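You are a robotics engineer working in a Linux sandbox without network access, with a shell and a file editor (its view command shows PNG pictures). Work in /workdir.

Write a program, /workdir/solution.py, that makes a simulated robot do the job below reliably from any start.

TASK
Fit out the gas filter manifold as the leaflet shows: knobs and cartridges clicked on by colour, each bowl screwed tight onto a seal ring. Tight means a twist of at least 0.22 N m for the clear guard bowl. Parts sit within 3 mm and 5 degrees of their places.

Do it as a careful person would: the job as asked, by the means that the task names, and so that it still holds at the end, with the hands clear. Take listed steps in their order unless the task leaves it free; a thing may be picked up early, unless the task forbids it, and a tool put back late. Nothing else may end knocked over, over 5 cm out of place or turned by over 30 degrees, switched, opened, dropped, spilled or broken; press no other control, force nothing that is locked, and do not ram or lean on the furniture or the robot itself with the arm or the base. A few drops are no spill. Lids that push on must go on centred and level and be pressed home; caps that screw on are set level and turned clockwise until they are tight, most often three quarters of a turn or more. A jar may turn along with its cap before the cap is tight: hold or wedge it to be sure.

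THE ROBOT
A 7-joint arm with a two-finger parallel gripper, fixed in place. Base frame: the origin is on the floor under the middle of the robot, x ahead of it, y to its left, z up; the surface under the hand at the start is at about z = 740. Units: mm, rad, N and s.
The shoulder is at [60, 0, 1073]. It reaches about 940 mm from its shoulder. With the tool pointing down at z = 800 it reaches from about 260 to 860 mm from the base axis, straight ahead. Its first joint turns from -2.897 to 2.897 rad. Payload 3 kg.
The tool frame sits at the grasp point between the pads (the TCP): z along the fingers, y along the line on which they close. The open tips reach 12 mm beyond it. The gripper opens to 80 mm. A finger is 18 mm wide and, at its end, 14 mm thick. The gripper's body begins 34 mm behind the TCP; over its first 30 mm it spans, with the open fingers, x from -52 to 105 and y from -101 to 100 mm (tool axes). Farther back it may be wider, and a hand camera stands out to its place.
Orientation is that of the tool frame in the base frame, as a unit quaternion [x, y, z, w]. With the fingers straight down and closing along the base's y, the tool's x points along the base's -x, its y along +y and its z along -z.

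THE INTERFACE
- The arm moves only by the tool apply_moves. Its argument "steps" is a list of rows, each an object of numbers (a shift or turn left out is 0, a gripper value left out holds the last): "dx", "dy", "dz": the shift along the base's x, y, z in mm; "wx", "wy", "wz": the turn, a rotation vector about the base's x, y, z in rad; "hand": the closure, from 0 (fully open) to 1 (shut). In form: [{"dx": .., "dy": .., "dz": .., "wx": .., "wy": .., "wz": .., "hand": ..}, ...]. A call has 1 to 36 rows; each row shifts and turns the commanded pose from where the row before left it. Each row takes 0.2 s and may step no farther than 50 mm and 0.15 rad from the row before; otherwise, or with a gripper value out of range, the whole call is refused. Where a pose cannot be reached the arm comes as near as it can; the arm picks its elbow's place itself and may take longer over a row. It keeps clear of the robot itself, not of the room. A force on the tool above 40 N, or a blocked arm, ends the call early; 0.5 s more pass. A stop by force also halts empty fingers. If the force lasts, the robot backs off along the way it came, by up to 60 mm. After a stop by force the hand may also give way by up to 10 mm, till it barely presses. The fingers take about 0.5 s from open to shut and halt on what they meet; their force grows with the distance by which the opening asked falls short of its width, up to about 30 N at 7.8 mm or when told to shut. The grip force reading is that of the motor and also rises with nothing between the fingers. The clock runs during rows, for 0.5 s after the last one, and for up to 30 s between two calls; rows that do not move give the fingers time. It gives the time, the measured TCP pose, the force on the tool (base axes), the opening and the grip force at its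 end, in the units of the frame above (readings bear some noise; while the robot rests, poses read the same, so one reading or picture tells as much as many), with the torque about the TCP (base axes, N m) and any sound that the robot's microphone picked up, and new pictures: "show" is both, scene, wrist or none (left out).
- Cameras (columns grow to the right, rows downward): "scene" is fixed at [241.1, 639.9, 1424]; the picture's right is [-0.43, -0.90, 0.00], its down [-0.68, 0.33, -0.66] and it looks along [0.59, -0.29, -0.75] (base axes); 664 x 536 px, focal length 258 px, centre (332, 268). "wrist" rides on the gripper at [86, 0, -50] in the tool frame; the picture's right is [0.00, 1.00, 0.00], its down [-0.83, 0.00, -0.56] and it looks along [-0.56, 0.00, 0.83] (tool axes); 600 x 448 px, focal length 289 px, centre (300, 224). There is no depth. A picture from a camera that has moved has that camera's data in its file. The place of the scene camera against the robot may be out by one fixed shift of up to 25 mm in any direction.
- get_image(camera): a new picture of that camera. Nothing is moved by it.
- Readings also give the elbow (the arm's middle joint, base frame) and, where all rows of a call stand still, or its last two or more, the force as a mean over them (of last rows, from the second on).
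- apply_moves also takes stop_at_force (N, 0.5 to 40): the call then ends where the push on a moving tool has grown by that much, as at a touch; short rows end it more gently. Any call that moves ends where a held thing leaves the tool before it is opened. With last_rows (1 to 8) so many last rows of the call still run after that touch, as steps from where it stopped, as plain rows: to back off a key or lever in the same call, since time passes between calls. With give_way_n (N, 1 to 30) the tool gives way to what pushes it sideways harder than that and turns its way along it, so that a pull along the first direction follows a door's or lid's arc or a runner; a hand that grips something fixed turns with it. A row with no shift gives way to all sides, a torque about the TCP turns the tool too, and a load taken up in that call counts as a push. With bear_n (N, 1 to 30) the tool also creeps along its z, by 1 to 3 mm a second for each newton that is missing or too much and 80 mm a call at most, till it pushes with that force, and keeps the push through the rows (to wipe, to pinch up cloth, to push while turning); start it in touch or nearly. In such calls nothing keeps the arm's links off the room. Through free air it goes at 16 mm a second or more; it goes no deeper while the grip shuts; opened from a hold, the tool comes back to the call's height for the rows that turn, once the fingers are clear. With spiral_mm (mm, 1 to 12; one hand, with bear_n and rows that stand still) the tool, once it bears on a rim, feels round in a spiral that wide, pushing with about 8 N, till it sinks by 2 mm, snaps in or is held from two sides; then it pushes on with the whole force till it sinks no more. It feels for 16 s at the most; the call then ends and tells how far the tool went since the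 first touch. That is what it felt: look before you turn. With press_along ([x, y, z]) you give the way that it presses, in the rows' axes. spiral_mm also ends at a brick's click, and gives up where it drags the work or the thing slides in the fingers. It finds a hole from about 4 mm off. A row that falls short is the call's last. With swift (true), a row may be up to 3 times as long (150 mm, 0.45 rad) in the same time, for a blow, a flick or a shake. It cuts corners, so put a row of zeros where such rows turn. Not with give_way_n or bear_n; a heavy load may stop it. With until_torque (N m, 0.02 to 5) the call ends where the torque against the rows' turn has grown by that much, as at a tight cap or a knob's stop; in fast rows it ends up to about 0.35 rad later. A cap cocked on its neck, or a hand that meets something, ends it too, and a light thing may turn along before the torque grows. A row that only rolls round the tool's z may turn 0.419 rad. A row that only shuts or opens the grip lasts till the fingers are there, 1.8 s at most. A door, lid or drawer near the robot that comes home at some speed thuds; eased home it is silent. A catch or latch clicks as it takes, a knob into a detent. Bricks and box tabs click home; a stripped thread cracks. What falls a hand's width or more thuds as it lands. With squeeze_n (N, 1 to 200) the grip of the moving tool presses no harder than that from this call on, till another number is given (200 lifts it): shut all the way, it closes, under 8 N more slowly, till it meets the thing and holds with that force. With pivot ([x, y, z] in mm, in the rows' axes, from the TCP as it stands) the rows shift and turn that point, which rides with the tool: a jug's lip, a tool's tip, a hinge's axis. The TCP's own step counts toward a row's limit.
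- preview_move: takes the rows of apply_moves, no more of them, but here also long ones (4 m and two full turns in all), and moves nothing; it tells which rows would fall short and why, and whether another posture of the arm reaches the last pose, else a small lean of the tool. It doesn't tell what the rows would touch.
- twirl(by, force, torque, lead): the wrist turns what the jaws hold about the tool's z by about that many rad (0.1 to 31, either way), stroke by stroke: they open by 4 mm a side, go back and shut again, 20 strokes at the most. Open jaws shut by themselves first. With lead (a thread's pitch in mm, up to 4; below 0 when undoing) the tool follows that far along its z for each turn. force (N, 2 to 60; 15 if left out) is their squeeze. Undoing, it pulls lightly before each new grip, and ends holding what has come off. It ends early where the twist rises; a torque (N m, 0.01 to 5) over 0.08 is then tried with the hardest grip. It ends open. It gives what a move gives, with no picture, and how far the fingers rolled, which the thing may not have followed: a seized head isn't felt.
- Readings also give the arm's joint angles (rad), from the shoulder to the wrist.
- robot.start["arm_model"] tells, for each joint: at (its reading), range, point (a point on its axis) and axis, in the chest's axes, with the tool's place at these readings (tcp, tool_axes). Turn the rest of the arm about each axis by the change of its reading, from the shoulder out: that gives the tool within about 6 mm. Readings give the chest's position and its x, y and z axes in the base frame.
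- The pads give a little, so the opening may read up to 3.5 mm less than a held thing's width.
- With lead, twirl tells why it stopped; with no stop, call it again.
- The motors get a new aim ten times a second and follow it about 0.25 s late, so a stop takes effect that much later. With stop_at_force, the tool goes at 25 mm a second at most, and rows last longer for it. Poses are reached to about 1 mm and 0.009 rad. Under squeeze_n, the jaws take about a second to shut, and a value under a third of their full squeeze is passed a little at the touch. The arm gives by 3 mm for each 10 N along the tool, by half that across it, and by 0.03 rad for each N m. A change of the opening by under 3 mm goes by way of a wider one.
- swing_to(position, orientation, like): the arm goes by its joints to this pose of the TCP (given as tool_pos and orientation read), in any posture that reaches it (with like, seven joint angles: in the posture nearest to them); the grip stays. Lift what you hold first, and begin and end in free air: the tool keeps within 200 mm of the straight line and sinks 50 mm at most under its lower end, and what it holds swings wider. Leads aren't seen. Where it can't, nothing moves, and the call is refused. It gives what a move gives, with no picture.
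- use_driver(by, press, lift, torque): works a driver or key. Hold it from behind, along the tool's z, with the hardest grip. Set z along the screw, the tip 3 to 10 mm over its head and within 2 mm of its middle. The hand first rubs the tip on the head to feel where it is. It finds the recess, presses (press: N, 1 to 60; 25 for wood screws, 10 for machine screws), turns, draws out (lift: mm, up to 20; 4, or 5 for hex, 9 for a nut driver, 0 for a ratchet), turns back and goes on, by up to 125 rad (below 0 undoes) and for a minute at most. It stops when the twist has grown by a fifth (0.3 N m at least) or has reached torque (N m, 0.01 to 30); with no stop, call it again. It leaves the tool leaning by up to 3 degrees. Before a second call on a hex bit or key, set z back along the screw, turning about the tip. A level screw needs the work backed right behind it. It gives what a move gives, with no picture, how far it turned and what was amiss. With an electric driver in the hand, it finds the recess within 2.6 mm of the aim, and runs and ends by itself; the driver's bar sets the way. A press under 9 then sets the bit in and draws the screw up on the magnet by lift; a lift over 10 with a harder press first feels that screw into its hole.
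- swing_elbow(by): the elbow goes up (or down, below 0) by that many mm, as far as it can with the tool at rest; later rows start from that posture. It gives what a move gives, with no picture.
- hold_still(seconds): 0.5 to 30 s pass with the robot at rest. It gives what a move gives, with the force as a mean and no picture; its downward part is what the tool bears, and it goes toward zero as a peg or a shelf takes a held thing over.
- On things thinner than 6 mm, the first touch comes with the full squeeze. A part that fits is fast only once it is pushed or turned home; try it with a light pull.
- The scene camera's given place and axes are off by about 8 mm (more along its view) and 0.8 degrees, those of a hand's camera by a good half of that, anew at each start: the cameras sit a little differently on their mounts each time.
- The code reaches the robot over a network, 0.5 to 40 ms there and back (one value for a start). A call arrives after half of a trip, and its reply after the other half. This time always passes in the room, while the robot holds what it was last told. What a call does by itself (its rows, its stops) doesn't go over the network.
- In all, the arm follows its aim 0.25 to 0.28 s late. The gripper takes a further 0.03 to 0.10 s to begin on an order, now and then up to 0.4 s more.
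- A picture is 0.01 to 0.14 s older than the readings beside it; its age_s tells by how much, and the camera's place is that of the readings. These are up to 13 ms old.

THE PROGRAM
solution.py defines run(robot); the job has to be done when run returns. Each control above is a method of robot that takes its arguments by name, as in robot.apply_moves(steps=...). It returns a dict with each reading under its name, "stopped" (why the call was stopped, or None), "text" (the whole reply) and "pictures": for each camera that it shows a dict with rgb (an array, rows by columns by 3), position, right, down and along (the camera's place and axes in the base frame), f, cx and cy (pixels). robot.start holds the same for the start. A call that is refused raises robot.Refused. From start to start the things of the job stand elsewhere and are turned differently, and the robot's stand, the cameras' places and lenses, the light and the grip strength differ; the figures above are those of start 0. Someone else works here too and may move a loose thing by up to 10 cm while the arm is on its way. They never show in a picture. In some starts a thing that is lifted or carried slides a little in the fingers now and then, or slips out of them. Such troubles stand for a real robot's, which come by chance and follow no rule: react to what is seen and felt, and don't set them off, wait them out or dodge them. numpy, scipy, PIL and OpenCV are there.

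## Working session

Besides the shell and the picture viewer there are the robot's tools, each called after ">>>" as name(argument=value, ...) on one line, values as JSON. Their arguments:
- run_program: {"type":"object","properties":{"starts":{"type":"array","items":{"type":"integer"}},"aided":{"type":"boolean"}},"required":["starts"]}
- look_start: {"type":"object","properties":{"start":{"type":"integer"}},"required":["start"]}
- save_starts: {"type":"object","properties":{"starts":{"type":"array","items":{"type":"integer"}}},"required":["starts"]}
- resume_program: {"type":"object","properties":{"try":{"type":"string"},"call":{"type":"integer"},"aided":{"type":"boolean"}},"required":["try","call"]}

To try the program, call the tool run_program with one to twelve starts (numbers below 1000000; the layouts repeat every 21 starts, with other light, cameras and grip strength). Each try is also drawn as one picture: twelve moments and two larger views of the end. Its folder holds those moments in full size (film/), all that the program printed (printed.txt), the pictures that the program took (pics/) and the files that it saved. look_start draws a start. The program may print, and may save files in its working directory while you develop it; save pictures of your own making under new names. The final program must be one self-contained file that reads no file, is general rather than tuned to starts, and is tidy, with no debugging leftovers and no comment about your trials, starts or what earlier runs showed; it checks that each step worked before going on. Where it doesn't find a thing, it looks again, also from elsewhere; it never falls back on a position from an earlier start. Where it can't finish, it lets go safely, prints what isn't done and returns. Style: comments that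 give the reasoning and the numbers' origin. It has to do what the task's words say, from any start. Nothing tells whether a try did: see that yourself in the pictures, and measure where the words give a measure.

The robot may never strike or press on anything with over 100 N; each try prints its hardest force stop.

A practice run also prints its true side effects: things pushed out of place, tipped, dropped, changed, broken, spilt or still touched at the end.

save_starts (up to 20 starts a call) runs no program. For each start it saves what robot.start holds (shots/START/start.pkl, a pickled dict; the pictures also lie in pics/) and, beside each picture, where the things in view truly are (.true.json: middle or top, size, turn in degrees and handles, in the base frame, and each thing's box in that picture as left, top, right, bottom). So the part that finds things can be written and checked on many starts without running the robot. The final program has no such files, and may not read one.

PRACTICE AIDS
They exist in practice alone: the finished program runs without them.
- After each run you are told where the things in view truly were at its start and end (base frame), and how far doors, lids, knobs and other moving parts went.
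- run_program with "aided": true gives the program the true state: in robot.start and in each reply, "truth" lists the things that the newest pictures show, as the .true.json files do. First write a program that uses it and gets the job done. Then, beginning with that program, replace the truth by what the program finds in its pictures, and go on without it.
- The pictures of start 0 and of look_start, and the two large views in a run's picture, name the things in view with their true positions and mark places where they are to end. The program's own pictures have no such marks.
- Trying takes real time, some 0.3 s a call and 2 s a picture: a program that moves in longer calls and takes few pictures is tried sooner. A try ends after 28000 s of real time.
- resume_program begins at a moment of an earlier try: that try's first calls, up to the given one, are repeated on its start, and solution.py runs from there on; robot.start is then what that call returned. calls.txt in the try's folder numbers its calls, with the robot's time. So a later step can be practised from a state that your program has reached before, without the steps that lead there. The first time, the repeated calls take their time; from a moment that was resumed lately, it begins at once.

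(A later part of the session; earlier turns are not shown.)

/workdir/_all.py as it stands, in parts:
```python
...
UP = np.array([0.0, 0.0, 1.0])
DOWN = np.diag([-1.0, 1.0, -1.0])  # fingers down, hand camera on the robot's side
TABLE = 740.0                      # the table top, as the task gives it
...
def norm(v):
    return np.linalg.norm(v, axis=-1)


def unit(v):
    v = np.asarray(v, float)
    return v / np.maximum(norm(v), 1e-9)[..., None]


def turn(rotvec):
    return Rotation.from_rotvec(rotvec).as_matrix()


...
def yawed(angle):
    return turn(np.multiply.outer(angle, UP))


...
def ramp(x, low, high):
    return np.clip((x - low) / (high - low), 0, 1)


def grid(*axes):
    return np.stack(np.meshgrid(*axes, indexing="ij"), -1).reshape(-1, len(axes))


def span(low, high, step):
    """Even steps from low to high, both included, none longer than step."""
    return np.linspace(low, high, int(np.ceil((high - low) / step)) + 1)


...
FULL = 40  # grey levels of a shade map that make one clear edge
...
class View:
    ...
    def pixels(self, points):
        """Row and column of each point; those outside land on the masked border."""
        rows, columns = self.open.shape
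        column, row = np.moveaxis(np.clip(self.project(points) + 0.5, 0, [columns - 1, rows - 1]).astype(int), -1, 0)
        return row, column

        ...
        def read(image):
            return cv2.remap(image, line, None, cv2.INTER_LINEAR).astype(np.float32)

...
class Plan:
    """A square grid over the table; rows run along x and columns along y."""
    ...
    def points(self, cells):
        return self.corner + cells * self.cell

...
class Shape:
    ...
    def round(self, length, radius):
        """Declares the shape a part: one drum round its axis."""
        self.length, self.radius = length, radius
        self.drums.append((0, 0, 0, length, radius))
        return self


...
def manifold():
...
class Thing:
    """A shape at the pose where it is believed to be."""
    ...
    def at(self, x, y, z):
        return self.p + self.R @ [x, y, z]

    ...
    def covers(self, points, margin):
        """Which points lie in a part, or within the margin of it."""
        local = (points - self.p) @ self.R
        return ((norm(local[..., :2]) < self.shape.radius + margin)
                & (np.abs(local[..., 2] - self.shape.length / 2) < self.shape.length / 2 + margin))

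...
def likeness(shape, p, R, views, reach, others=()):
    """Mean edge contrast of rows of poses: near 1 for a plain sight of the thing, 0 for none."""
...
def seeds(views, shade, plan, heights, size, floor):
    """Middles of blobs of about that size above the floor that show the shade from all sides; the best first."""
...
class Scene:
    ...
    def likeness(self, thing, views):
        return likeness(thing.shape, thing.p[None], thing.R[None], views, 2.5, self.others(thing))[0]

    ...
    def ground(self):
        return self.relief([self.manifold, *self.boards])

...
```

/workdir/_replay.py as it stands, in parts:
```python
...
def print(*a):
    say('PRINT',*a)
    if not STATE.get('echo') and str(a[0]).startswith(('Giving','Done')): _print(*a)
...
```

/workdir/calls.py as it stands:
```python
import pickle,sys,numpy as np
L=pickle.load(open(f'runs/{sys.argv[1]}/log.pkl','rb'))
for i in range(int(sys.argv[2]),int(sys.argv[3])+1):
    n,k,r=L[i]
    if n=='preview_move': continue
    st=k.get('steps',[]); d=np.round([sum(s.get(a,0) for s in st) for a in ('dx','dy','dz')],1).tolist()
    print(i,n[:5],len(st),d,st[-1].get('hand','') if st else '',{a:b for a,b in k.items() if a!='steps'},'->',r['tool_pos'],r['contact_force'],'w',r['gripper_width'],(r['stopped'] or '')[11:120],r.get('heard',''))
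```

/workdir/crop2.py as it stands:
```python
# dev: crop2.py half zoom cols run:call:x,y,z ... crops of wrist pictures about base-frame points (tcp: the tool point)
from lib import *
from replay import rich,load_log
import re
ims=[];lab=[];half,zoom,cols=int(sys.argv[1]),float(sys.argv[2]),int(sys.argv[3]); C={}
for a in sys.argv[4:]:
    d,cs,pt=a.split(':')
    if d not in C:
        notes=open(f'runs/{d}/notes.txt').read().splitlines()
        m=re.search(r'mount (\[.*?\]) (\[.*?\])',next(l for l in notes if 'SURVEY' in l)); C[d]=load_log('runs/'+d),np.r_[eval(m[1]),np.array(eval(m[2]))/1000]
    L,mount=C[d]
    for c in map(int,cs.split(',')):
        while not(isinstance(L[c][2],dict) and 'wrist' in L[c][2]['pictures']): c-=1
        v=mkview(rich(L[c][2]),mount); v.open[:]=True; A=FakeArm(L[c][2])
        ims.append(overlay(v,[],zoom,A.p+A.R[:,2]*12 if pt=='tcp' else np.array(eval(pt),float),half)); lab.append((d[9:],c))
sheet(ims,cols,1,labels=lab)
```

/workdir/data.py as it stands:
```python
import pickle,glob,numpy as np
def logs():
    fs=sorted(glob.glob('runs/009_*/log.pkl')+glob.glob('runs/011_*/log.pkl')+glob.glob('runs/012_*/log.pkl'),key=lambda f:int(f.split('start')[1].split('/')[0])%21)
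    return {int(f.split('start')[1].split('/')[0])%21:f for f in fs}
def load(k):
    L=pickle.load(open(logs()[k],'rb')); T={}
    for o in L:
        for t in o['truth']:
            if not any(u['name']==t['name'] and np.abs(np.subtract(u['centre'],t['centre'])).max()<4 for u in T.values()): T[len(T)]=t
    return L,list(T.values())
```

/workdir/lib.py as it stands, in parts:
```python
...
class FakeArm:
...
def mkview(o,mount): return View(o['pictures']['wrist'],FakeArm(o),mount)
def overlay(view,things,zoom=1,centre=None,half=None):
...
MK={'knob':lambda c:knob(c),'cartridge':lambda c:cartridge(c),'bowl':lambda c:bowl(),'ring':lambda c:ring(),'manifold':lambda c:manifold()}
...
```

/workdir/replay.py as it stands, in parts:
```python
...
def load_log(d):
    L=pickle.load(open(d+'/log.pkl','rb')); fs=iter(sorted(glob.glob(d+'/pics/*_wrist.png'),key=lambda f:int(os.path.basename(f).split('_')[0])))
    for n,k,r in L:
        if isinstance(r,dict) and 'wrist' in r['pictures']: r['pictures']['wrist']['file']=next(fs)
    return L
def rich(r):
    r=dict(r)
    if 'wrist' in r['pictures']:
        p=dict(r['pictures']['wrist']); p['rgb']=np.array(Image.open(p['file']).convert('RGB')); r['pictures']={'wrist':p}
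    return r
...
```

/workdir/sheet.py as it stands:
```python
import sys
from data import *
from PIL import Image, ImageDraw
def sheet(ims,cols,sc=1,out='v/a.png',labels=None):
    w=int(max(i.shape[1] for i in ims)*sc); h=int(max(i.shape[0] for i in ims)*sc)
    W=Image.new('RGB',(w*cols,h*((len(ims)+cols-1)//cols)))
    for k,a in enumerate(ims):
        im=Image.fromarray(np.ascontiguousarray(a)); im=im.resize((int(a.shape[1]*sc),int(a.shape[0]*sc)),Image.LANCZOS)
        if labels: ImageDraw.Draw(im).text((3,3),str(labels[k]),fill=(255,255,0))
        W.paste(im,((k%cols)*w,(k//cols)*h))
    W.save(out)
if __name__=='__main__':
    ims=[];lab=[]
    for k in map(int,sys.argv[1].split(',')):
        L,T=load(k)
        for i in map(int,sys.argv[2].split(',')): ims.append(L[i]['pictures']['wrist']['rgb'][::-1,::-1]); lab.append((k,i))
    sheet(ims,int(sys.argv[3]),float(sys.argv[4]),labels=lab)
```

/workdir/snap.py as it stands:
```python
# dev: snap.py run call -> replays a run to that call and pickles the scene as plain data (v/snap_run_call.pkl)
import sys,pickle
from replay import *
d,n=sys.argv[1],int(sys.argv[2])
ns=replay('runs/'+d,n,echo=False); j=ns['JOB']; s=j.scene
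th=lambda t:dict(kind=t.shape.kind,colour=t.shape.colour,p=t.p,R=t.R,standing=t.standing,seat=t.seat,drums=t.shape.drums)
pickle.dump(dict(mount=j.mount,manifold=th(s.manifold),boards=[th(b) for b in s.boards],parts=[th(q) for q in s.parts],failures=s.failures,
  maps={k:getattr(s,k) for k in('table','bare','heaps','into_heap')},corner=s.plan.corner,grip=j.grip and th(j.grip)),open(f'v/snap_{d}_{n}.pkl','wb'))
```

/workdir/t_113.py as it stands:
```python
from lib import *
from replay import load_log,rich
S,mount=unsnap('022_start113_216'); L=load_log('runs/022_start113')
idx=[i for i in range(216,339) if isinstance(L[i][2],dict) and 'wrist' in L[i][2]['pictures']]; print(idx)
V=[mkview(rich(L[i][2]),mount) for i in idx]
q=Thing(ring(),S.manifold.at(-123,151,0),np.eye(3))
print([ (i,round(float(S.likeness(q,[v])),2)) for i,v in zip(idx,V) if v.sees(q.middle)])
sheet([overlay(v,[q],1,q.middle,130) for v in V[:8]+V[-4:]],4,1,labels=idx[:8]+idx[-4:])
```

View /workdir/v/a.png

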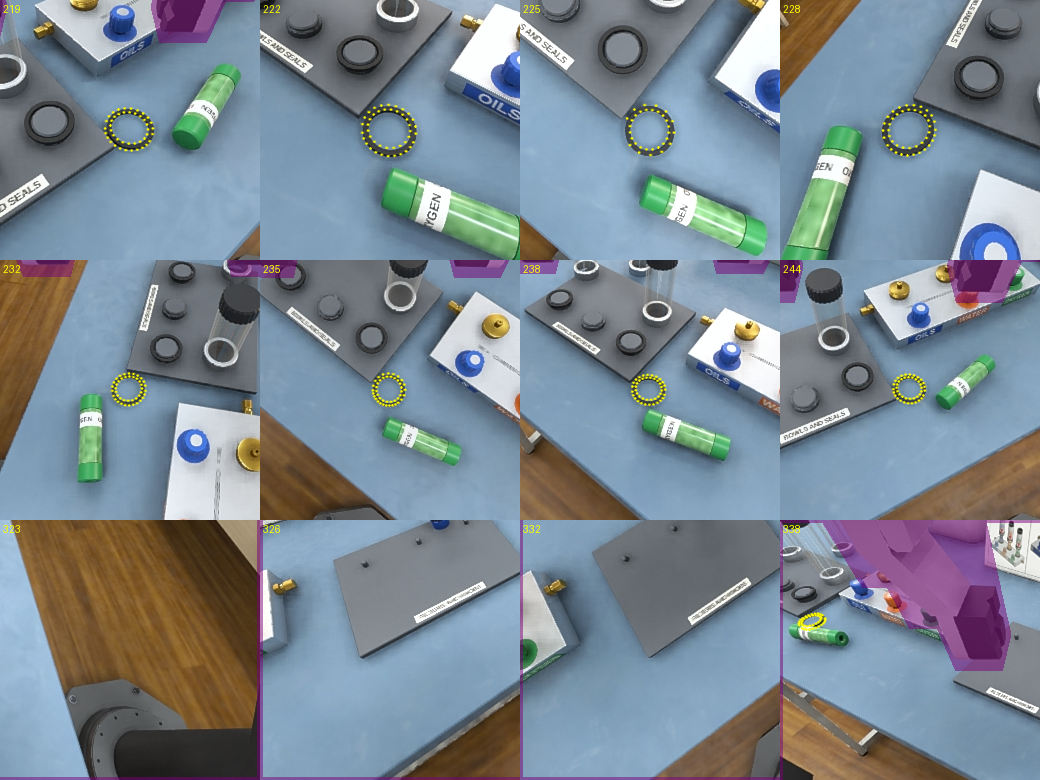

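```bash
cd /workdir && cat >> t_113.py <<'EOF'
plan = Plan(S.manifold.p, 700, 5)
cells = S.plan.cells(plan.points(np.indices((plan.size,) * 2).transpose(1, 2, 0)))
floor = np.where(S.table & (S.into_heap < 25), S.ground(), np.inf)[cells]
heights = TABLE + np.arange(2, 70, plan.cell)
for views in (V[:4],V[:8]):
    sd=seeds(views,'black',plan,heights,44,floor); print(len(sd)); print(np.c_[(sd-S.manifold.p)@S.manifold.R,[any(p.covers(s,5) for p in S.parts) for s in sd]][:16].round())
print(S.table[S.plan.cells(q.p)],S.into_heap[S.plan.cells(q.p)],S.ground()[S.plan.cells(q.p)])
sides=yawed(np.arange(24)*np.pi/12)[:,0]
for v in V[:4]: print(v.maps[(5,*v.pixels(q.middle+19.3*sides))].mean()/FULL)
sheet([np.dstack([np.uint8(255*ramp(v.maps[5]/FULL,2.2,3.2))]*3)[::-1,::-1] for v in V[:4]],2,0.8)
EOF
python3 t_113.py | tail -42
```

```text
[219, 222, 225, 228, 232, 235, 238, 244, 250, 253, 256, 259, 262, 265, 268, 271, 274, 277, 280, 283, 286, 289, 292, 295, 299, 305, 308, 311, 314, 317, 320, 323, 326, 332, 338]
[(219, 1.0), (222, 0.95), (225, 0.84), (228, 0.99), (232, 0.96), (235, 0.97), (238, 0.86), (244, 0.95), (250, 0.96), (253, 0.87), (256, 0.92), (259, 0.86), (262, 1.0), (265, 0.99), (268, 1.0), (271, 1.0), (274, 0.66), (280, 0.75), (305, 0.89), (308, 0.67), (317, 0.98), (320, 0.93), (338, 0.87)]
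35
[[ -15.  212.   27.    1.]
 [ -90.  335.   27.    0.]
 [  -2.  361.   22.    1.]
 [ -96.  194.   27.    0.]
 [  83.  319.   17.    1.]
 [ -93.  268.   22.    0.]
 [-121.  169.    7.    0.]
 [ 292.  330.   17.    0.]
 [ 259.  588.   42.    0.]
 [ 195.  588.   32.    0.]
 [ 179.  330.   17.    0.]
 [ 126.  269.   52.    0.]
 [ 189.  305.   17.    0.]
 [ 156.  542.   52.    0.]
 [ 254.   86.    7.    0.]
 [ 224.  411.   57.    0.]]
39
[[ -15.  212.   27.    1.]
 [  -9.  361.   22.    1.]
 [ -94.  339.   27.    0.]
 [  83.  319.   17.    1.]
 [ -96.  194.   27.    0.]
 [ -93.  268.   22.    0.]
 [ -77. -191.   12.    0.]
 [-121.  169.    7.    0.]
 [-233.  -37.   52.    0.]
 [ 259.  588.   42.    0.]
 [ 195.  588.   32.    0.]
 [ 254.  100.    7.    0.]
 [ 153.  538.   57.    0.]
 [ 413.   69.   47.    0.]
 [ 320.  331.   12.    0.]
 [ 544.   67.    7.    0.]]
True 0.0 740.0
3.784375
3.49375
3.5677083333333335
3.6635416666666663
```

View /workdir/v/a.png

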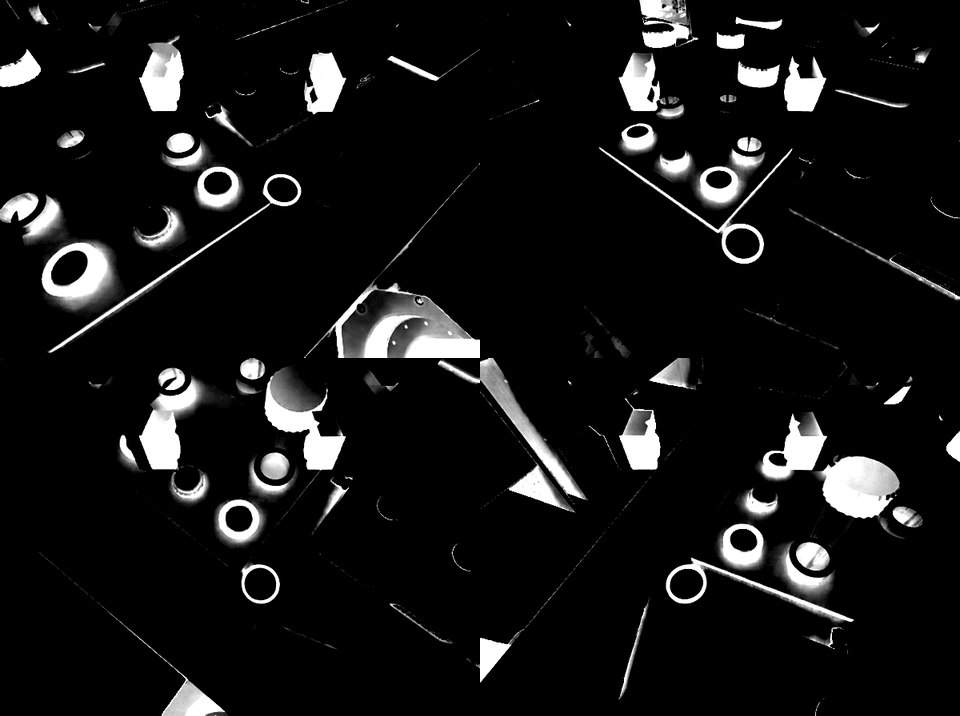

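```bash
cd /workdir && (for a in "022_start109 174" "022_start115 312"; do python3 snap.py $a; done > /tmp/snap1.log 2>&1 &) ; sed -n '/338    545. PICK/,/SEATED/p;/489    801. PICK/,/SEATED/p;/625    974. PICK/,/SEATED/p' runs/022_start113/notes.txt | cut -c1-150 | grep -v "swing\|like"; python3 calls.py 022_start113 366 374 | cut -c1-180;  python3 calls.py 022_start113 509 517 | cut -c1-180; python3 crop2.py 75 2 4 022_start113:356,363,465,471,500,506,521,527,636,642,654,660:433,463,772
```

```text
[ 338    545] PICK ring [-80.0, 358.0, 20.0] slant -15 [-0.5, 0.0, 13.6] R707 out0.1 sd-0.3 roll1.8
[ 351    575]  gripped w 41.40 grip [-0.8, 0.0, 13.5]
[ 351    575] GOAL seat [25.0, -88.0, 28.0] 0
[ 359    591]   held ring w 40.90 slide -10.50
[ 359    591]   manifold moved [0.1, 0.6, 0.0] share [84.0, 84.0]
[ 361    593]   held ring w 40.90 slide 0.00
[ 361    593]   manifold moved [0.1, 0.1, 0.0] share [75.0, 75.0]
[ 367    599]   insert miss [-0.3, -0.8, -0.2]
[ 371    609] stop apply_moves stopped in row 6: the force on the tool changed by as much as was aske [0.0, -0.3, 0.2] z 790.90
[ 371    609]   above 1.20 tips 10.48
[ 374    612] SEATED ring
[ 489    801] PICK ring [18.0, -86.0, 40.0] slant 0 [0.0, 0.0, 10.3] R588 out0.0 sd0.0 roll-0.1
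[ 500    821]  gripped w 40.90 grip [0.5, -0.0, 9.5]
[ 500    821] GOAL seat [25.0, -88.0, 28.0] 0
[ 504    825]   held ring w 40.90 slide -6.50
[ 504    825]   manifold moved [0.3, 0.8, 0.0] share [78.0, 78.0]
[ 507    828]   held ring w 40.90 slide 0.00
[ 507    828]   manifold moved [0.0, -0.1, 0.0] share [74.0, 74.0]
[ 510    831]   insert miss [0.3, 0.1, 0.2]
[ 514    841] stop apply_moves stopped in row 7: the force on the tool changed by as much as was aske [-0.8, -1.3, 0.8] z 784.20
[ 514    841]   above 2.20 tips 5.90
[ 517    845] SEATED ring
[ 625    974] PICK ring [24.0, -89.0, 34.0] slant 0 [0.0, 0.0, 10.3] R594 out0.0 sd0.0 roll0.2
[ 635    996]  gripped w 41.60 grip [0.4, -0.0, 10.3]
[ 635    996] GOAL seat [25.0, -88.0, 28.0] 0
[ 639   1000]   held ring w 41.60 slide -2.50
[ 639   1000]   manifold moved [0.1, 0.4, 0.0] share [76.0, 81.0]
[ 641   1002]   held ring w 41.60 slide -0.00
[ 641   1002]   manifold moved [0.1, 0.1, 0.0] share [66.0, 71.0]
[ 643   1005]   insert miss [0.4, -0.1, 0.2]
[ 647   1015] stop apply_moves stopped in row 7: the force on the tool changed by as much as was aske [-0.6, -0.1, 1.9] z 779.10
[ 647   1015]   above 0.34 tips 0.70
[ 650   1018] SEATED ring
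366 apply 2 [-0.5, 0.2, 0.2]  {'stop_at_force': 8} -> [435.5, 466.2, 806.4] [-0.3, 0.1, -0.2] w 40.9  
367 apply 2 [-0.4, 0.2, 0.2]  {'stop_at_force': 8} -> [434.7, 465.7, 806.5] [0.0, -0.1, -0.3] w 40.9  
368 apply 1 [0.0, 0.0, -1.8]  {} -> [434.0, 466.6, 804.3] [-0.1, 0.1, -0.7] w 40.9  
369 apply 32 [1.1, 1.1, -10.9]  {'stop_at_force': 16} -> [435.0, 468.4, 792.2] [0.0, -0.1, 0.6] w 40.9  
370 apply 1 [-1.1, -1.1, 0.0]  {} -> [433.6, 467.1, 793.6] [0.4, -0.3, 0.1] w 40.9  
371 apply 17 [0.0, 0.0, -16.0]  {'stop_at_force': 7} -> [434.3, 467.1, 790.9] [0.0, -0.3, 0.2] w 40.9 row 6: the force on the tool changed by as much as was asked; the commanded po
372 apply 1 [0.0, 0.0, 1.2]  {} -> [433.4, 467.9, 792.0] [-0.2, 0.4, 1.0] w 40.9  
373 apply 1 [0, 0, 0] 0.30000000000000004 {} -> [433.3, 467.9, 791.9] [-0.8, -0.5, -0.5] w 55.6  
374 apply 7 [0.0, 0.0, 50.0]  {} -> [434.7, 466.9, 842.8] [0.4, 0.6, -0.7] w 55.6  
509 apply 2 [-0.9, -0.3, -1.4]  {'stop_at_force': 8} -> [432.5, 465.7, 798.0] [-0.9, 0.2, -0.2] w 40.9  
510 apply 2 [0.6, -0.8, 0.8]  {'stop_at_force': 8} -> [433.5, 464.8, 799.2] [0.6, 0.5, -0.1] w 40.9  
511 apply 1 [0.0, 0.0, -2.2]  {} -> [432.7, 464.3, 796.7] [-0.6, 0.2, -0.6] w 40.9  
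512 apply 32 [1.1, 1.1, -10.9]  {'stop_at_force': 16} -> [432.7, 464.4, 786.9] [-7.5, -7.4, 4.5] w 40.9  
513 apply 1 [-1.1, -1.1, 0.0]  {} -> [432.7, 464.3, 786.7] [-3.4, -4.9, 1.2] w 40.9  
514 apply 17 [0.0, 0.0, -16.8]  {'stop_at_force': 7} -> [432.6, 464.1, 784.2] [-0.8, -1.3, 0.8] w 40.9 row 7: the force on the tool changed by as much as was asked; the commanded p
515 apply 1 [0.0, 0.0, 1.2]  {} -> [432.6, 464.2, 784.2] [-0.6, -3.3, -0.2] w 40.9  
516 apply 1 [0, 0, 0] 0.30000000000000004 {} -> [432.7, 464.6, 785.1] [-0.6, 0.5, -0.2] w 55.9  
517 apply 7 [0.0, 0.0, 50.0]  {} -> [433.7, 464.4, 833.2] [0.4, 0.0, 0.2] w 55.9  
```

View /workdir/v/a.png

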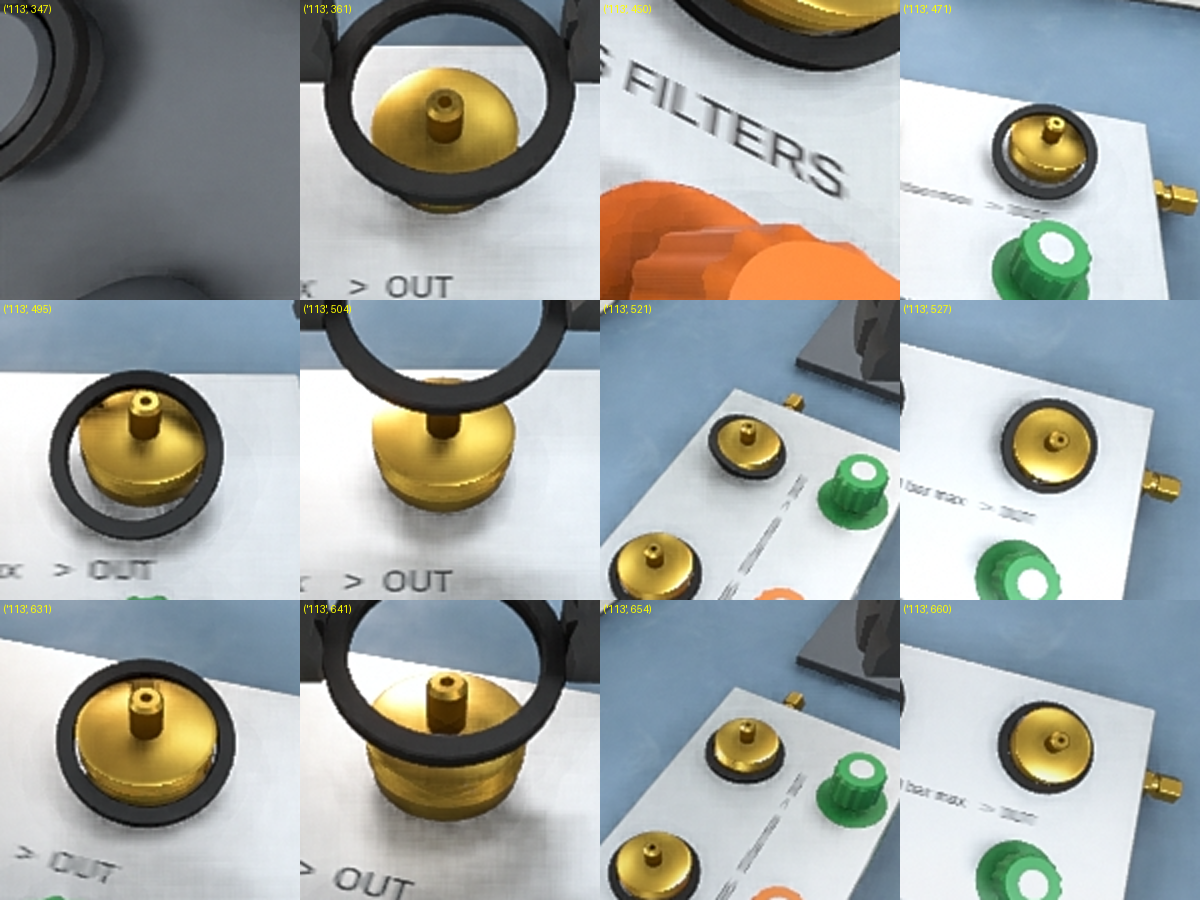

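```bash
cd /workdir && cat > mk_held.py <<'EOF'
# dev: index of all pictures with a held part: (run, call, reply, mount, kind, colour, grip p, slant, truth)
import glob,re,os,pickle,numpy as np
from replay import load_log
out=[]
for d in sorted(glob.glob('runs/01[89]_*')+glob.glob('runs/02*')):
    if not os.path.exists(d+'/log.pkl') or not glob.glob(d+'/pics/*_wrist.png'): continue
    try: L=load_log(d)
    except StopIteration: print('pics missing',d); continue
    notes=open(d+'/notes.txt').read().splitlines()
    m=re.search(r'mount (\[.*?\]) (\[.*?\])',next(l for l in notes if 'SURVEY' in l)); mount=np.r_[eval(m[1]),np.array(eval(m[2]))/1000]
    k=0
    for l in notes:
        if 'PICK' in l:
            pk=re.search(r'PICK (?:(\w+) )?(knob|ring|cartridge|bowl) \[.*?\] slant (\S+)',l); k=0; goal=None
        if 'GOAL' in l: goal=l.split('GOAL ')[1].split()[0]
        if 'gripped' in l: gp=eval(l.split(' grip ')[1])
        if '  held' in l and k<4:
            n=int(l[1:5]); r=L[n][2]; k+=1
            out.append(dict(run=d[5:],n=n,r={a:r[a] for a in('tool_pos','orientation','gripper_width','pictures')},mount=mount,kind=pk[2],colour=pk[1],gp=np.array(gp),slant=np.radians(float(pk[3])),k=k,goal=goal,
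              old=float(re.search(r'slide (\S+)',l)[1]),truth=[t for t in r.get('truth',[]) if t['name'].endswith(pk[2]) and t['name'].startswith(pk[1] or '')]))
pickle.dump(out,open('v/held.pkl','wb'))
import collections; print(collections.Counter((o['run'][:3],o['kind']) for o in out)); print(out[0]['truth'])
EOF
python3 mk_held.py; cat /tmp/snap1.log
```

```text
Traceback (most recent call last):
  File "/workdir/mk_held.py", line 16, in <module>
    if 'gripped' in l: gp=eval(l.split(' grip ')[1])
                               ~~~~~~~~~~~~~~~~~^^^
IndexError: list index out of range
```

```bash
cd /workdir && sed -i "s/if 'gripped' in l:/if 'gripped w' in l:/" mk_held.py && python3 mk_held.py
```

```text
Counter({('019', 'ring'): 252, ('022', 'bowl'): 118, ('022', 'knob'): 94, ('019', 'knob'): 88, ('022', 'cartridge'): 88, ('022', 'ring'): 80, ('021', 'bowl'): 74, ('018', 'bowl'): 60, ('018', 'ring'): 60, ('018', 'cartridge'): 58, ('021', 'knob'): 54, ('021', 'cartridge'): 52, ('018', 'knob'): 50, ('021', 'ring'): 48, ('020', 'knob'): 38, ('020', 'ring'): 30, ('020', 'cartridge'): 30, ('020', 'bowl'): 26})
[{'name': 'clear guard bowl', 'centre': [606.0, 707.0, 799.0], 'size': [45.0, 45.0, 119.0], 'yaw': 143.0, 'tilt': 0, 'foot_top_z': [740.0, 859.0]}, {'name': 'clear guard bowl', 'centre': [649.0, 627.0, 809.0], 'size': [45.0, 45.0, 119.0], 'yaw': -49.0, 'tilt': 0, 'foot_top_z': [750.0, 869.0]}, {'name': 'clear guard bowl', 'centre': [460.0, 370.0, 924.0], 'size': [45.0, 45.0, 119.0], 'yaw': 26.0, 'tilt': 89, 'foot_top_z': [897.0, 951.0]}]
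```

```bash
cd /workdir && cat > t_hold.py <<'EOF'
from lib import *
from replay import rich
D=pickle.load(open('v/held.pkl','rb')); part,of=int(sys.argv[1]),int(sys.argv[2]); out=[]
def search(q,view,A):
    shape=q.shape; pads=A.R[:,1]; down=unit(pads*pads[2]-UP); across=np.cross(pads,down)
    height=np.clip((A.p+5*A.R[:,2]-q.p)@q.axis,0,shape.length) if shape.kind!='ring' else 2
    lever=max(height,shape.length-height,25)
    most=min(0.7,30/lever)
    g=grid(span(-4,18,1),[-3,-1.5,0,1.5,3],span(-most,most,1.5/lever))
    R=turn(np.outer(g[:,2],pads))@q.R; p=q.at(0,0,height)+np.outer(g[:,0],down)+np.outer(g[:,1],across)-height*R[:,:,2]
    s=likeness(shape,p,R,[view],1.5)
    return g*[1,1,lever],lever,p,R,s
for o in D[part::of]:
    if o['k']>2 and o['run'][:3]=='019': continue
    A=FakeArm(o['r']); v=mkview(rich(o['r']),o['mount']); shape=MK[o['kind']](o['colour'])
    G=turn([0,o['slant'],0])@DOWN; q=Thing(shape,A.p+A.R@o['gp'],A.R@G)
    g,lever,p,R,s=search(q,v,A)
    t=min(o['truth'],key=lambda t:norm(q.middle-t['centre'])) if o['truth'] else None
    out.append(dict(o,g=g.astype(np.float16),lever=lever,s=s.astype(np.float16),t=t,qp=q.p,qR=q.R,mid=((p+R[:,:,2]*shape.length/2-q.middle)).astype(np.float16),tilt=np.degrees(np.arccos(np.clip(R[:,2,2],-1,1))).astype(np.float16)))
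pickle.dump(out,open(f'v/hold{part}.pkl','wb'))
EOF
time (python3 t_hold.py 0 2 & python3 t_hold.py 1 2; wait)
```

```text
real	4m37.811s
user	6m31.189s
sys	0m40.065s
```

```bash
cd /workdir && cat > t_hold2.py <<'EOF'
from lib import *
D=sum((pickle.load(open(f'v/hold{k}.pkl','rb')) for k in (0,1)),[]); D.sort(key=lambda o:(o['kind'],o['run'],o['n']))
import collections; st=collections.defaultdict(list)
for o in D:
    g,s=o['g'].astype(float),o['s'].astype(float)
    near=(np.abs(g[:,0])<1.6)&(np.abs(g[:,1])<1.6)&(np.abs(g[:,2])<1.6)
    sl=(np.abs(g[:,1])<1.6)&(np.abs(g[:,2])<1.6)
    pen=s-0.004*norm(g); k=pen.argmax(); s0=pen[near].max(); s1=pen[sl].max()
    q=Thing(MK[o['kind']](o['colour']),o['qp'],o['qR'])
    st[o['kind']].append((s0,s1,pen[k]))
    if (pen[k]>s1+0.04 or pen[k]<0.4) and o['k']<3:
        e=f"err0 {(q.middle-o['t']['centre']).round(1)} err1 {(q.middle+o['mid'][k]-o['t']['centre']).round(1)} tilt {o['tilt'][k]:.0f}/{o['t']['tilt']}" if o['t'] else ''
        print(o['run'].replace('start',''),o['n'],o['kind'],(o['goal'] or '')[:4],f"s0 {s0:.2f} sl {s1:.2f} best {pen[k]:.2f}",g[k,:2],f"sw {np.degrees(g[k,2]/o['lever']):.0f}",e)
for k,v in st.items(): v=np.array(v); print(k,len(v),np.percentile(v[:,2],[0,2,10,50]),np.percentile(v[:,2]-v[:,1],[50,80,90,95]))
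EOF
python3 t_hold2.py | cut -c1-170
```

```text
018_0 453 bowl seat s0 0.30 sl 0.30 best 0.49 [5. 0.] sw 4 err0 [-0.  -0.2  0.4] err1 [ 1.7 -3.2 -4.5] tilt 4/1
018_0 456 bowl seat s0 0.31 sl 0.31 best 0.46 [ 6.  -1.5] sw 1 err0 [ 0.2 -0.5  0.4] err1 [-0.1 -0.  -5.6] tilt 1/1
018_5 686 bowl lay s0 0.31 sl 0.31 best 0.36 [-1.  -1.5] sw -3 err0 [ 0.1 -0.5 -0.9] err1 [-1.2  0.2  1.5] tilt 88/90
018_5 689 bowl lay s0 0.36 sl 0.36 best 0.44 [-2.  0.] sw -5 err0 [ 0.6 -0.3 -0.3] err1 [ 0.6 -0.3  4.1] tilt 86/90
018_5 718 bowl stan s0 0.92 sl 0.92 best 0.97 [1.  1.5] sw -2 err0 [-0.6 -0.2  0.1] err1 [-1.1 -0.2 -0.9] tilt 2/1
018_5 763 bowl lay s0 0.33 sl 0.37 best 0.37 [2.  1.5] sw 0 err0 [-0.4  0.3 -0.2] err1 [ 0.9 -0.5 -2.2] tilt 90/90
018_8 483 bowl seat s0 0.76 sl 0.76 best 0.82 [-2.  3.] sw -1 err0 [-0.1  0.8  0.5] err1 [-0.1 -1.6  2.5] tilt 1/0
020_57 569 bowl lay s0 0.34 sl 0.34 best 0.36 [0.  1.5] sw -4 err0 [ 1.2 -0.3  0.2] err1 [ 2.6 -1.   2.1] tilt 86/89
020_57 571 bowl lay s0 0.28 sl 0.28 best 0.33 [6. 3.] sw 8 err0 [ 0.6 -0.3 -0.2] err1 [  3.4  -1.9 -10.1] tilt 98/89
020_57 605 bowl stan s0 0.84 sl 0.84 best 0.89 [0. 0.] sw -2 err0 [ 0.1  0.4 -0.1] err1 [-1.4  0.9 -0.1] tilt 2/1
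021_46 475 bowl seat s0 0.48 sl 0.49 best 0.54 [-4.  3.] sw -1 err0 [1.1 0.1 0.8] err1 [-1.   0.1  4.8] tilt 1/0
021_53 504 bowl lay s0 0.34 sl 0.35 best 0.43 [-3.  -1.5] sw 2 err0 [0.1 0.3 1.9] err1 [-0.6  1.6  3.9] tilt 92/94
021_53 506 bowl lay s0 0.29 sl 0.33 best 0.41 [-2.  0.] sw 2 err0 [-0.2  0.1  1.2] err1 [-0.2  0.1  2.2] tilt 92/94
021_54 512 bowl lay s0 0.46 sl 0.46 best 0.56 [-4. -3.] sw 6 err0 [-0.9  0.1 -0.9] err1 [-2.4  2.7  3.2] tilt 96/90
021_54 544 bowl lay s0 0.47 sl 0.51 best 0.60 [-4. -3.] sw 4 err0 [-0.3  0.3  0.4] err1 [-1.8  2.9  4.4] tilt 94/90
021_54 574 bowl lay s0 0.46 sl 0.49 best 0.56 [-4. -3.] sw 4 err0 [ 0.   0.5 -0.8] err1 [-1.5  3.1  3.3] tilt 95/90
021_59 426 bowl lay s0 0.30 sl 0.35 best 0.36 [-3. -3.] sw 1 err0 [-0.6 -0.2 -1.1] err1 [-3.2  1.4  1.4] tilt 91/90
021_60 410 bowl seat s0 0.34 sl 0.34 best 0.47 [ 1.  -1.5] sw 2 err0 [-0.  -0.4  0.2] err1 [ 0.  -0.2 -0.8] tilt 1/0
021_60 412 bowl seat s0 0.33 sl 0.33 best 0.45 [ 2.  -1.5] sw 2 err0 [-0.  -0.9 -0.3] err1 [ 0.  -0.7 -2.3] tilt 1/0
022_105 569 bowl seat s0 0.52 sl 0.52 best 0.60 [ 1. -3.] sw -1 
022_106 378 bowl seat s0 0.10 sl 0.33 best 0.63 [14. -3.] sw -16 
022_106 381 bowl seat s0 0.15 sl 0.29 best 0.42 [13. -3.] sw -9 
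022_106 455 bowl lay s0 0.67 sl 0.73 best 0.86 [-1.  0.] sw 4 
022_106 457 bowl lay s0 0.66 sl 0.72 best 0.84 [-3.  0.] sw 3 
022_108 509 bowl lay s0 0.73 sl 0.74 best 0.81 [-4.  3.] sw -1 
022_108 746 bowl lay s0 0.72 sl 0.73 best 0.80 [ 4. -3.] sw -3 
022_108 748 bowl lay s0 0.73 sl 0.73 best 0.82 [ 3. -3.] sw -3 
022_114 477 bowl seat s0 0.33 sl 0.33 best 0.46 [-4.  0.] sw 3 
022_114 479 bowl seat s0 0.34 sl 0.34 best 0.45 [ 4. -3.] sw 2 
018_16 264 cartridge seat s0 0.64 sl 0.64 best 0.69 [1.  1.5] sw -3 err0 [-0.2 -0.3 -0.1] err1 [ 0.1 -0.2 -1.1] tilt 3/1
022_109 389 cartridge lay s0 0.76 sl 0.79 best 0.85 [-4.   1.5] sw -4 
022_109 391 cartridge lay s0 0.76 sl 0.76 best 0.84 [-3.  0.] sw -6 
022_110 255 cartridge seat s0 0.25 sl 0.45 best 0.51 [8.  1.5] sw -8 
022_110 258 cartridge seat s0 0.25 sl 0.45 best 0.53 [11. -3.] sw -5 
018_16 64 knob seat s0 0.56 sl 0.58 best 0.63 [-4.  3.] sw -20 err0 [-0.2  0.  -0.6] err1 [-2.5 -0.6  3.5] tilt 19/0
019_48 121 knob stan s0 0.51 sl 0.51 best 0.56 [0.  1.5] sw -7 err0 [0.3 0.2 1.5] err1 [ 0.3 -1.1  1.6] tilt 24/159
019_48 123 knob stan s0 0.48 sl 0.48 best 0.57 [0.  1.5] sw -7 err0 [0.1 0.3 1.7] err1 [ 0.1 -0.9  1.7] tilt 24/159
019_48 141 knob seat s0 0.37 sl 0.38 best 0.47 [1. 0.] sw 30 err0 [ 0.5  0.4 -0.2] err1 [-0.2  0.  -1. ] tilt 30/180
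019_48 143 knob seat s0 0.40 sl 0.41 best 0.47 [-2.   1.5] sw 17 err0 [0.8 0.2 0.1] err1 [-0.9 -0.8  2.2] tilt 17/180
019_54 94 knob seat s0 0.87 sl 0.87 best 0.97 [0. 0.] sw -10 err0 [ 0.8  0.4 -0.2] err1 [ 1.7  0.7 -0.2] tilt 10/0
019_57 136 knob seat s0 0.44 sl 0.57 best 0.62 [-3.   1.5] sw -27 err0 [-0.2 -0.3 -0.2] err1 [-0.8 -1.4  2.9] tilt 27/0
019_57 138 knob seat s0 0.38 sl 0.49 best 0.59 [-4.  3.] sw -30 err0 [ 0.2 -0.5  0.1] err1 [-1.1 -2.8  4.2] tilt 30/0
019_59 60 knob seat s0 0.40 sl 0.47 best 0.52 [-4.  3.] sw -23 err0 [ 0.4  0.8 -0.6] err1 [-0.8 -1.2  3.5] tilt 23/0
019_59 62 knob seat s0 0.35 sl 0.38 best 0.48 [ 4. -3.] sw -13 err0 [ 0.6  0.6 -0.1] err1 [ 2.3  3.6 -4.1] tilt 13/0
019_59 84 knob seat s0 0.41 sl 0.47 best 0.54 [-4.  3.] sw -30 err0 [ 0.1  0.4 -0.3] err1 [-1.2 -1.9  3.8] tilt 30/0
019_59 86 knob seat s0 0.29 sl 0.37 best 0.48 [-3.  3.] sw -23 err0 [ 0.1  0.5 -0.6] err1 [-1.2 -1.8  2.5] tilt 24/0
019_62 64 knob seat s0 0.53 sl 0.57 best 0.62 [1.  1.5] sw -27 err0 [0.4 0.  3.5] err1 [-0.5 -0.5  2.6] tilt 27/1
019_62 90 knob seat s0 0.62 sl 0.62 best 0.69 [-4.  3.] sw -17 err0 [ 0.4  0.2 -0.2] err1 [-1.1 -0.7  4. ] tilt 17/0
019_62 118 knob seat s0 0.53 sl 0.59 best 0.65 [-4.   1.5] sw -23 err0 [ 0.2  0.  -0.9] err1 [-1.  -0.2  3.2] tilt 23/0
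021_54 69 knob seat s0 0.79 sl 0.79 best 0.84 [ 2. -3.] sw -27 err0 [ 0.3 -0.3 -0.4] err1 [ 2.9  4.1 -1.9] tilt 27/0
021_59 64 knob seat s0 0.29 sl 0.39 best 0.48 [-2.  3.] sw -20 err0 [-0.1  0.5 -0.3] err1 [-1.3 -1.6  1.8] tilt 20/0
021_59 91 knob seat s0 0.30 sl 0.31 best 0.49 [ 3. -3.] sw -17 err0 [ 0.9  0.3 -0.4] err1 [ 2.6  3.2 -3.3] tilt 16/0
022_108 152 knob seat s0 0.29 sl 0.40 best 0.47 [ 2.  -1.5] sw -13 
022_114 87 knob seat s0 0.79 sl 0.79 best 0.83 [ 3.  -1.5] sw -33 
022_114 118 knob seat s0 0.60 sl 0.79 best 0.95 [ 1.  -1.5] sw -23 
022_114 120 knob seat s0 0.55 sl 0.78 best 0.95 [ 1.  -1.5] sw -23 
022_115 155 knob seat s0 0.72 sl 0.72 best 0.89 [2. 0.] sw -37 
022_115 158 knob seat s0 0.73 sl 0.73 best 0.92 [ 4. -3.] sw -33 
018_14 246 ring seat s0 0.89 sl 0.89 best 0.95 [ 1. -3.] sw 0 err0 [ 0.  -0.2 -2.4] err1 [ 1.5  2.4 -3.4] tilt 0/2
018_19 146 ring seat s0 0.65 sl 0.75 best 0.82 [-1. -3.] sw 3 err0 [-0.7 -0.8 -3.6] err1 [ 0.1  2.1 -2.6] tilt 4/8
018_19 337 ring seat s0 0.69 sl 0.69 best 0.73 [ 1. -3.] sw 7 err0 [ 0.1 -0.1 -2.3] err1 [ 3.1 -0.2 -3.3] tilt 7/6
018_5 159 ring seat s0 0.86 sl 0.90 best 0.95 [ 0. -3.] sw 0 err0 [ 0.9  0.5 -2.8] err1 [ 2.4  3.1 -2.8] tilt 0/4
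018_8 231 ring seat s0 0.90 sl 0.90 best 0.97 [ 2. -3.] sw 0 err0 [ 0.5  0.2 -1. ] err1 [ 3.5  0.2 -3. ] tilt 0/1
019_43 209 ring seat s0 0.88 sl 0.88 best 0.96 [ 0. -3.] sw 0 err0 [ 0.2 -0.2 -2.2] err1 [ 2.8 -1.7 -2.2] tilt 0/3
019_43 211 ring seat s0 0.89 sl 0.89 best 0.96 [ 0. -3.] sw 0 err0 [ 0.5 -0.5 -2.8] err1 [ 3.1 -2.  -2.8] tilt 0/3
019_46 159 ring seat s0 0.82 sl 0.82 best 0.87 [ 0. -3.] sw 0 err0 [-0.2 -0.9 -1.8] err1 [-0.2  2.1 -1.8] tilt 0/1
019_49 519 ring stan s0 0.71 sl 0.75 best 0.98 [2. 0.] sw 7 err0 [-0.2 -0.6  0.9] err1 [-0.2 -0.6 -1.1] tilt 6/6
019_49 521 ring stan s0 0.67 sl 0.75 best 0.97 [ 3.  -1.5] sw 7 err0 [-1.  -0.2  1.1] err1 [ 0.3  0.5 -1.9] tilt 6/6
019_57 331 ring stan s0 0.62 sl 0.72 best 0.89 [ 7. -3.] sw 13 err0 [-0.   0.5  2.5] err1 [ 1.5  3.1 -4.5] tilt 13/13
019_57 333 ring stan s0 0.46 sl 0.51 best 0.95 [ 7. -3.] sw 13 err0 [ 0.1 -0.3  3. ] err1 [ 1.6  2.3 -4. ] tilt 13/13
019_57 722 ring stan s0 0.68 sl 0.78 best 0.97 [ 7.  -1.5] sw 7 err0 [0.8 1.1 2.6] err1 [ 1.5  2.4 -4.4] tilt 7/7
019_57 724 ring stan s0 0.47 sl 0.80 best 0.95 [4. 3.] sw 10 err0 [1.2 2.1 2.7] err1 [-0.3 -0.5 -1.3] tilt 10/7
019_57 744 ring stan s0 0.66 sl 0.90 best 0.97 [ 5.  -1.5] sw 7 err0 [-0.3  0.1  1.5] err1 [ 0.7  1.1 -3.5] tilt 7/7
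019_57 746 ring stan s0 0.70 sl 0.88 best 0.96 [ 5.  -1.5] sw 7 err0 [0.6 0.9 0.7] err1 [ 1.6  1.9 -4.3] tilt 7/7
019_57 767 ring stan s0 0.68 sl 0.89 best 0.98 [2.  1.5] sw 10 err0 [-0.1  0.2  1.1] err1 [-1.1 -0.8 -0.9] tilt 10/8
019_57 769 ring stan s0 0.67 sl 0.91 best 0.98 [1.  1.5] sw 10 err0 [-0.6 -0.2  1.4] err1 [-1.6 -1.2  0.4] tilt 10/8
019_57 842 ring seat s0 0.93 sl 0.93 best 0.99 [ 1. -3.] sw 0 err0 [-0.1 -0.1 -3.1] err1 [ 2.5  1.4 -4.1] tilt 0/4
019_59 152 ring seat s0 0.90 sl 0.90 best 0.96 [ 1. -3.] sw 0 err0 [ 0.5 -0.2 -2.1] err1 [ 2.6  2.  -3.1] tilt 0/4
019_59 208 ring seat s0 0.67 sl 0.67 best 0.78 [-1.   1.5] sw 7 err0 [-0.6  0.4  0.1] err1 [-2.1  0.4  1.1] tilt 7/6
019_59 210 ring seat s0 0.68 sl 0.68 best 0.75 [-1.   1.5] sw 7 err0 [-0.9  0.  -0.6] err1 [-2.4 -0.   0.4] tilt 7/6
019_59 392 ring seat s0 0.94 sl 0.94 best 0.98 [ 0. -3.] sw 3 err0 [-0.7 -0.2 -2.5] err1 [ 0.8  2.4 -2.5] tilt 3/3
020_46 187 ring seat s0 0.90 sl 0.90 best 0.95 [ 2. -3.] sw 0 err0 [-0.1 -0.4  0.1] err1 [-0.1  2.6 -1.9] tilt 0/0
020_46 189 ring seat s0 0.85 sl 0.85 best 0.93 [ 2. -3.] sw 0 err0 [-0.5 -0.8 -0.6] err1 [-0.5  2.2 -2.6] tilt 0/0
020_48 302 ring seat s0 0.86 sl 0.91 best 0.96 [-1. -3.] sw 0 err0 [-0.4  0.1 -3.6] err1 [ 2.3  1.6 -2.6] tilt 0/2
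020_55 189 ring seat s0 0.73 sl 0.73 best 0.77 [ 1. -3.] sw 3 err0 [-1.8 -0.  -3. ] err1 [-4.8 -0.  -4. ] tilt 3/4
020_57 230 ring seat s0 0.75 sl 0.75 best 0.80 [ 1. -3.] sw 0 err0 [-0.9 -0.  -1. ] err1 [ 2.1 -0.  -2. ] tilt 0/4
020_57 232 ring seat s0 0.73 sl 0.73 best 0.78 [ 1. -3.] sw 0 err0 [ 0.1  0.1 -1.6] err1 [ 3.1  0.1 -2.6] tilt 0/4
020_57 335 ring stan s0 0.46 sl 0.47 best 0.51 [0.  1.5] sw 13 err0 [ 0.3  0.9 -1. ] err1 [-0.4 -0.4 -1. ] tilt 14/18
020_57 337 ring stan s0 0.35 sl 0.35 best 0.46 [-1.  3.] sw 13 err0 [-0.2  0.5 -0.1] err1 [-1.7 -2.1  0.9] tilt 14/18
021_46 167 ring seat s0 0.85 sl 0.85 best 0.90 [-2.  3.] sw 3 err0 [ 0.4 -0.5 -2. ] err1 [ 0.4 -3.5 -0. ] tilt 3/1
021_46 200 ring seat s0 0.88 sl 0.88 best 0.94 [ 3. -3.] sw 0 err0 [ 0.4  0.4 -0.2] err1 [ 0.4  3.4 -3.2] tilt 0/0
022_113 420 ring seat s0 0.90 sl 0.90 best 0.95 [ 0. -3.] sw 3 
022_113 504 ring seat s0 0.67 sl 0.67 best 0.98 [-1.   1.5] sw -13 
022_113 507 ring seat s0 0.65 sl 0.65 best 0.98 [-1.   1.5] sw -13 
022_113 639 ring seat s0 0.85 sl 0.85 best 0.98 [2. 0.] sw -10 
022_113 641 ring seat s0 0.83 sl 0.83 best 0.98 [0. 3.] sw -7 
022_115 467 ring stan s0 0.76 sl 0.76 best 0.80 [ 1. -3.] sw 0 
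bowl 278 [0.33 0.39 0.46 0.74] [0.   0.01 0.04 0.08]
cartridge 228 [0.47 0.57 0.67 0.72] [0.   0.01 0.02 0.03]
knob 322 [0.47 0.49 0.72 0.91] [0.   0.   0.04 0.07]
ring 450 [0.46 0.73 0.88 0.99] [0.   0.   0.03 0.06]
```

```bash
cd /workdir && cat > t_hold3.py <<'EOF'
from lib import *
from replay import rich
D={(o['run'],o['n']):o for o in sum((pickle.load(open(f'v/hold{k}.pkl','rb')) for k in (0,1)),[])}
ims=[];lab=[]
for a in sys.argv[1:]:
    d,n=a.split(':'); o=D[(d.replace('_','_start'),int(n))]
    g,s=o['g'].astype(float),o['s'].astype(float); pen=s-0.004*norm(g); k=pen.argmax()
    print(a,o['gp'],'best',g[k],s[k],'profile',s[(g[:,1]==0)&(np.abs(g[:,2])==np.abs(g[:,2]).min())][::2])
    A=FakeArm(o['r']); v=mkview(rich(o['r']),o['mount']); shape=MK[o['kind']](o['colour']); q=Thing(shape,o['qp'],o['qR'])
    R=turn(A.R[:,1]*g[k,2]/o['lever'])@q.R; b=Thing(shape,q.middle+o['mid'][k]-R[:,2]*shape.length/2,R)
    half=100 if shape.length<50 else 150
    for t in (q,b): ims.append(overlay(v,[t],150/half,q.at(0,0,shape.length*.65),half)); lab.append(a)
sheet(ims,4,1,labels=lab)
EOF
python3 t_hold3.py 022_113:359 022_113:504 022_106:378 022_110:255 018_0:453 021_59:91
```

```text
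022_113:359 [-0.8  0.  13.5] best [5. 3. 0.] 1.0 profile [-0.11 -0.05 -0.09 -0.05  0.12  0.26  0.42  0.67  0.69  0.45  0.41  0.36]
022_113:504 [ 0.5 -0.   9.5] best [-1.    1.5  -5.83] 1.0 profile [ 0.29  0.35  0.35  0.46  0.54  0.6   0.37  0.17 -0.01 -0.05  0.01  0.03]
022_106:378 [  0.1  -0.  109.7] best [ 14.   -3.  -28.5] 0.7607421875 profile [0.02 0.07 0.04 0.08 0.13 0.18 0.24 0.28 0.32 0.15 0.08 0.09]
022_110:255 [-0.3 -0.  85. ] best [  8.    1.5 -10.5] 0.56787109375 profile [0.27 0.21 0.17 0.13 0.27 0.34 0.44 0.45 0.27 0.18 0.22 0.2 ]
018_0:453 [-76.4  -0.   77.5] best [5.   0.   8.05] 0.52880859375 profile [0.25 0.26 0.27 0.27 0.27 0.28 0.28 0.28 0.29 0.29 0.28 0.24 0.24 0.23 0.23 0.24 0.25 0.25 0.25 0.25 0.25 0.27 0.26]
021_59:91 [-0.1 -0.  14.8] best [ 3.   -3.   -7.29] 0.52001953125 profile [ 0.3   0.29  0.29  0.17  0.18  0.14 -0.08  0.01  0.06  0.06 -0.03 -0.09]
```

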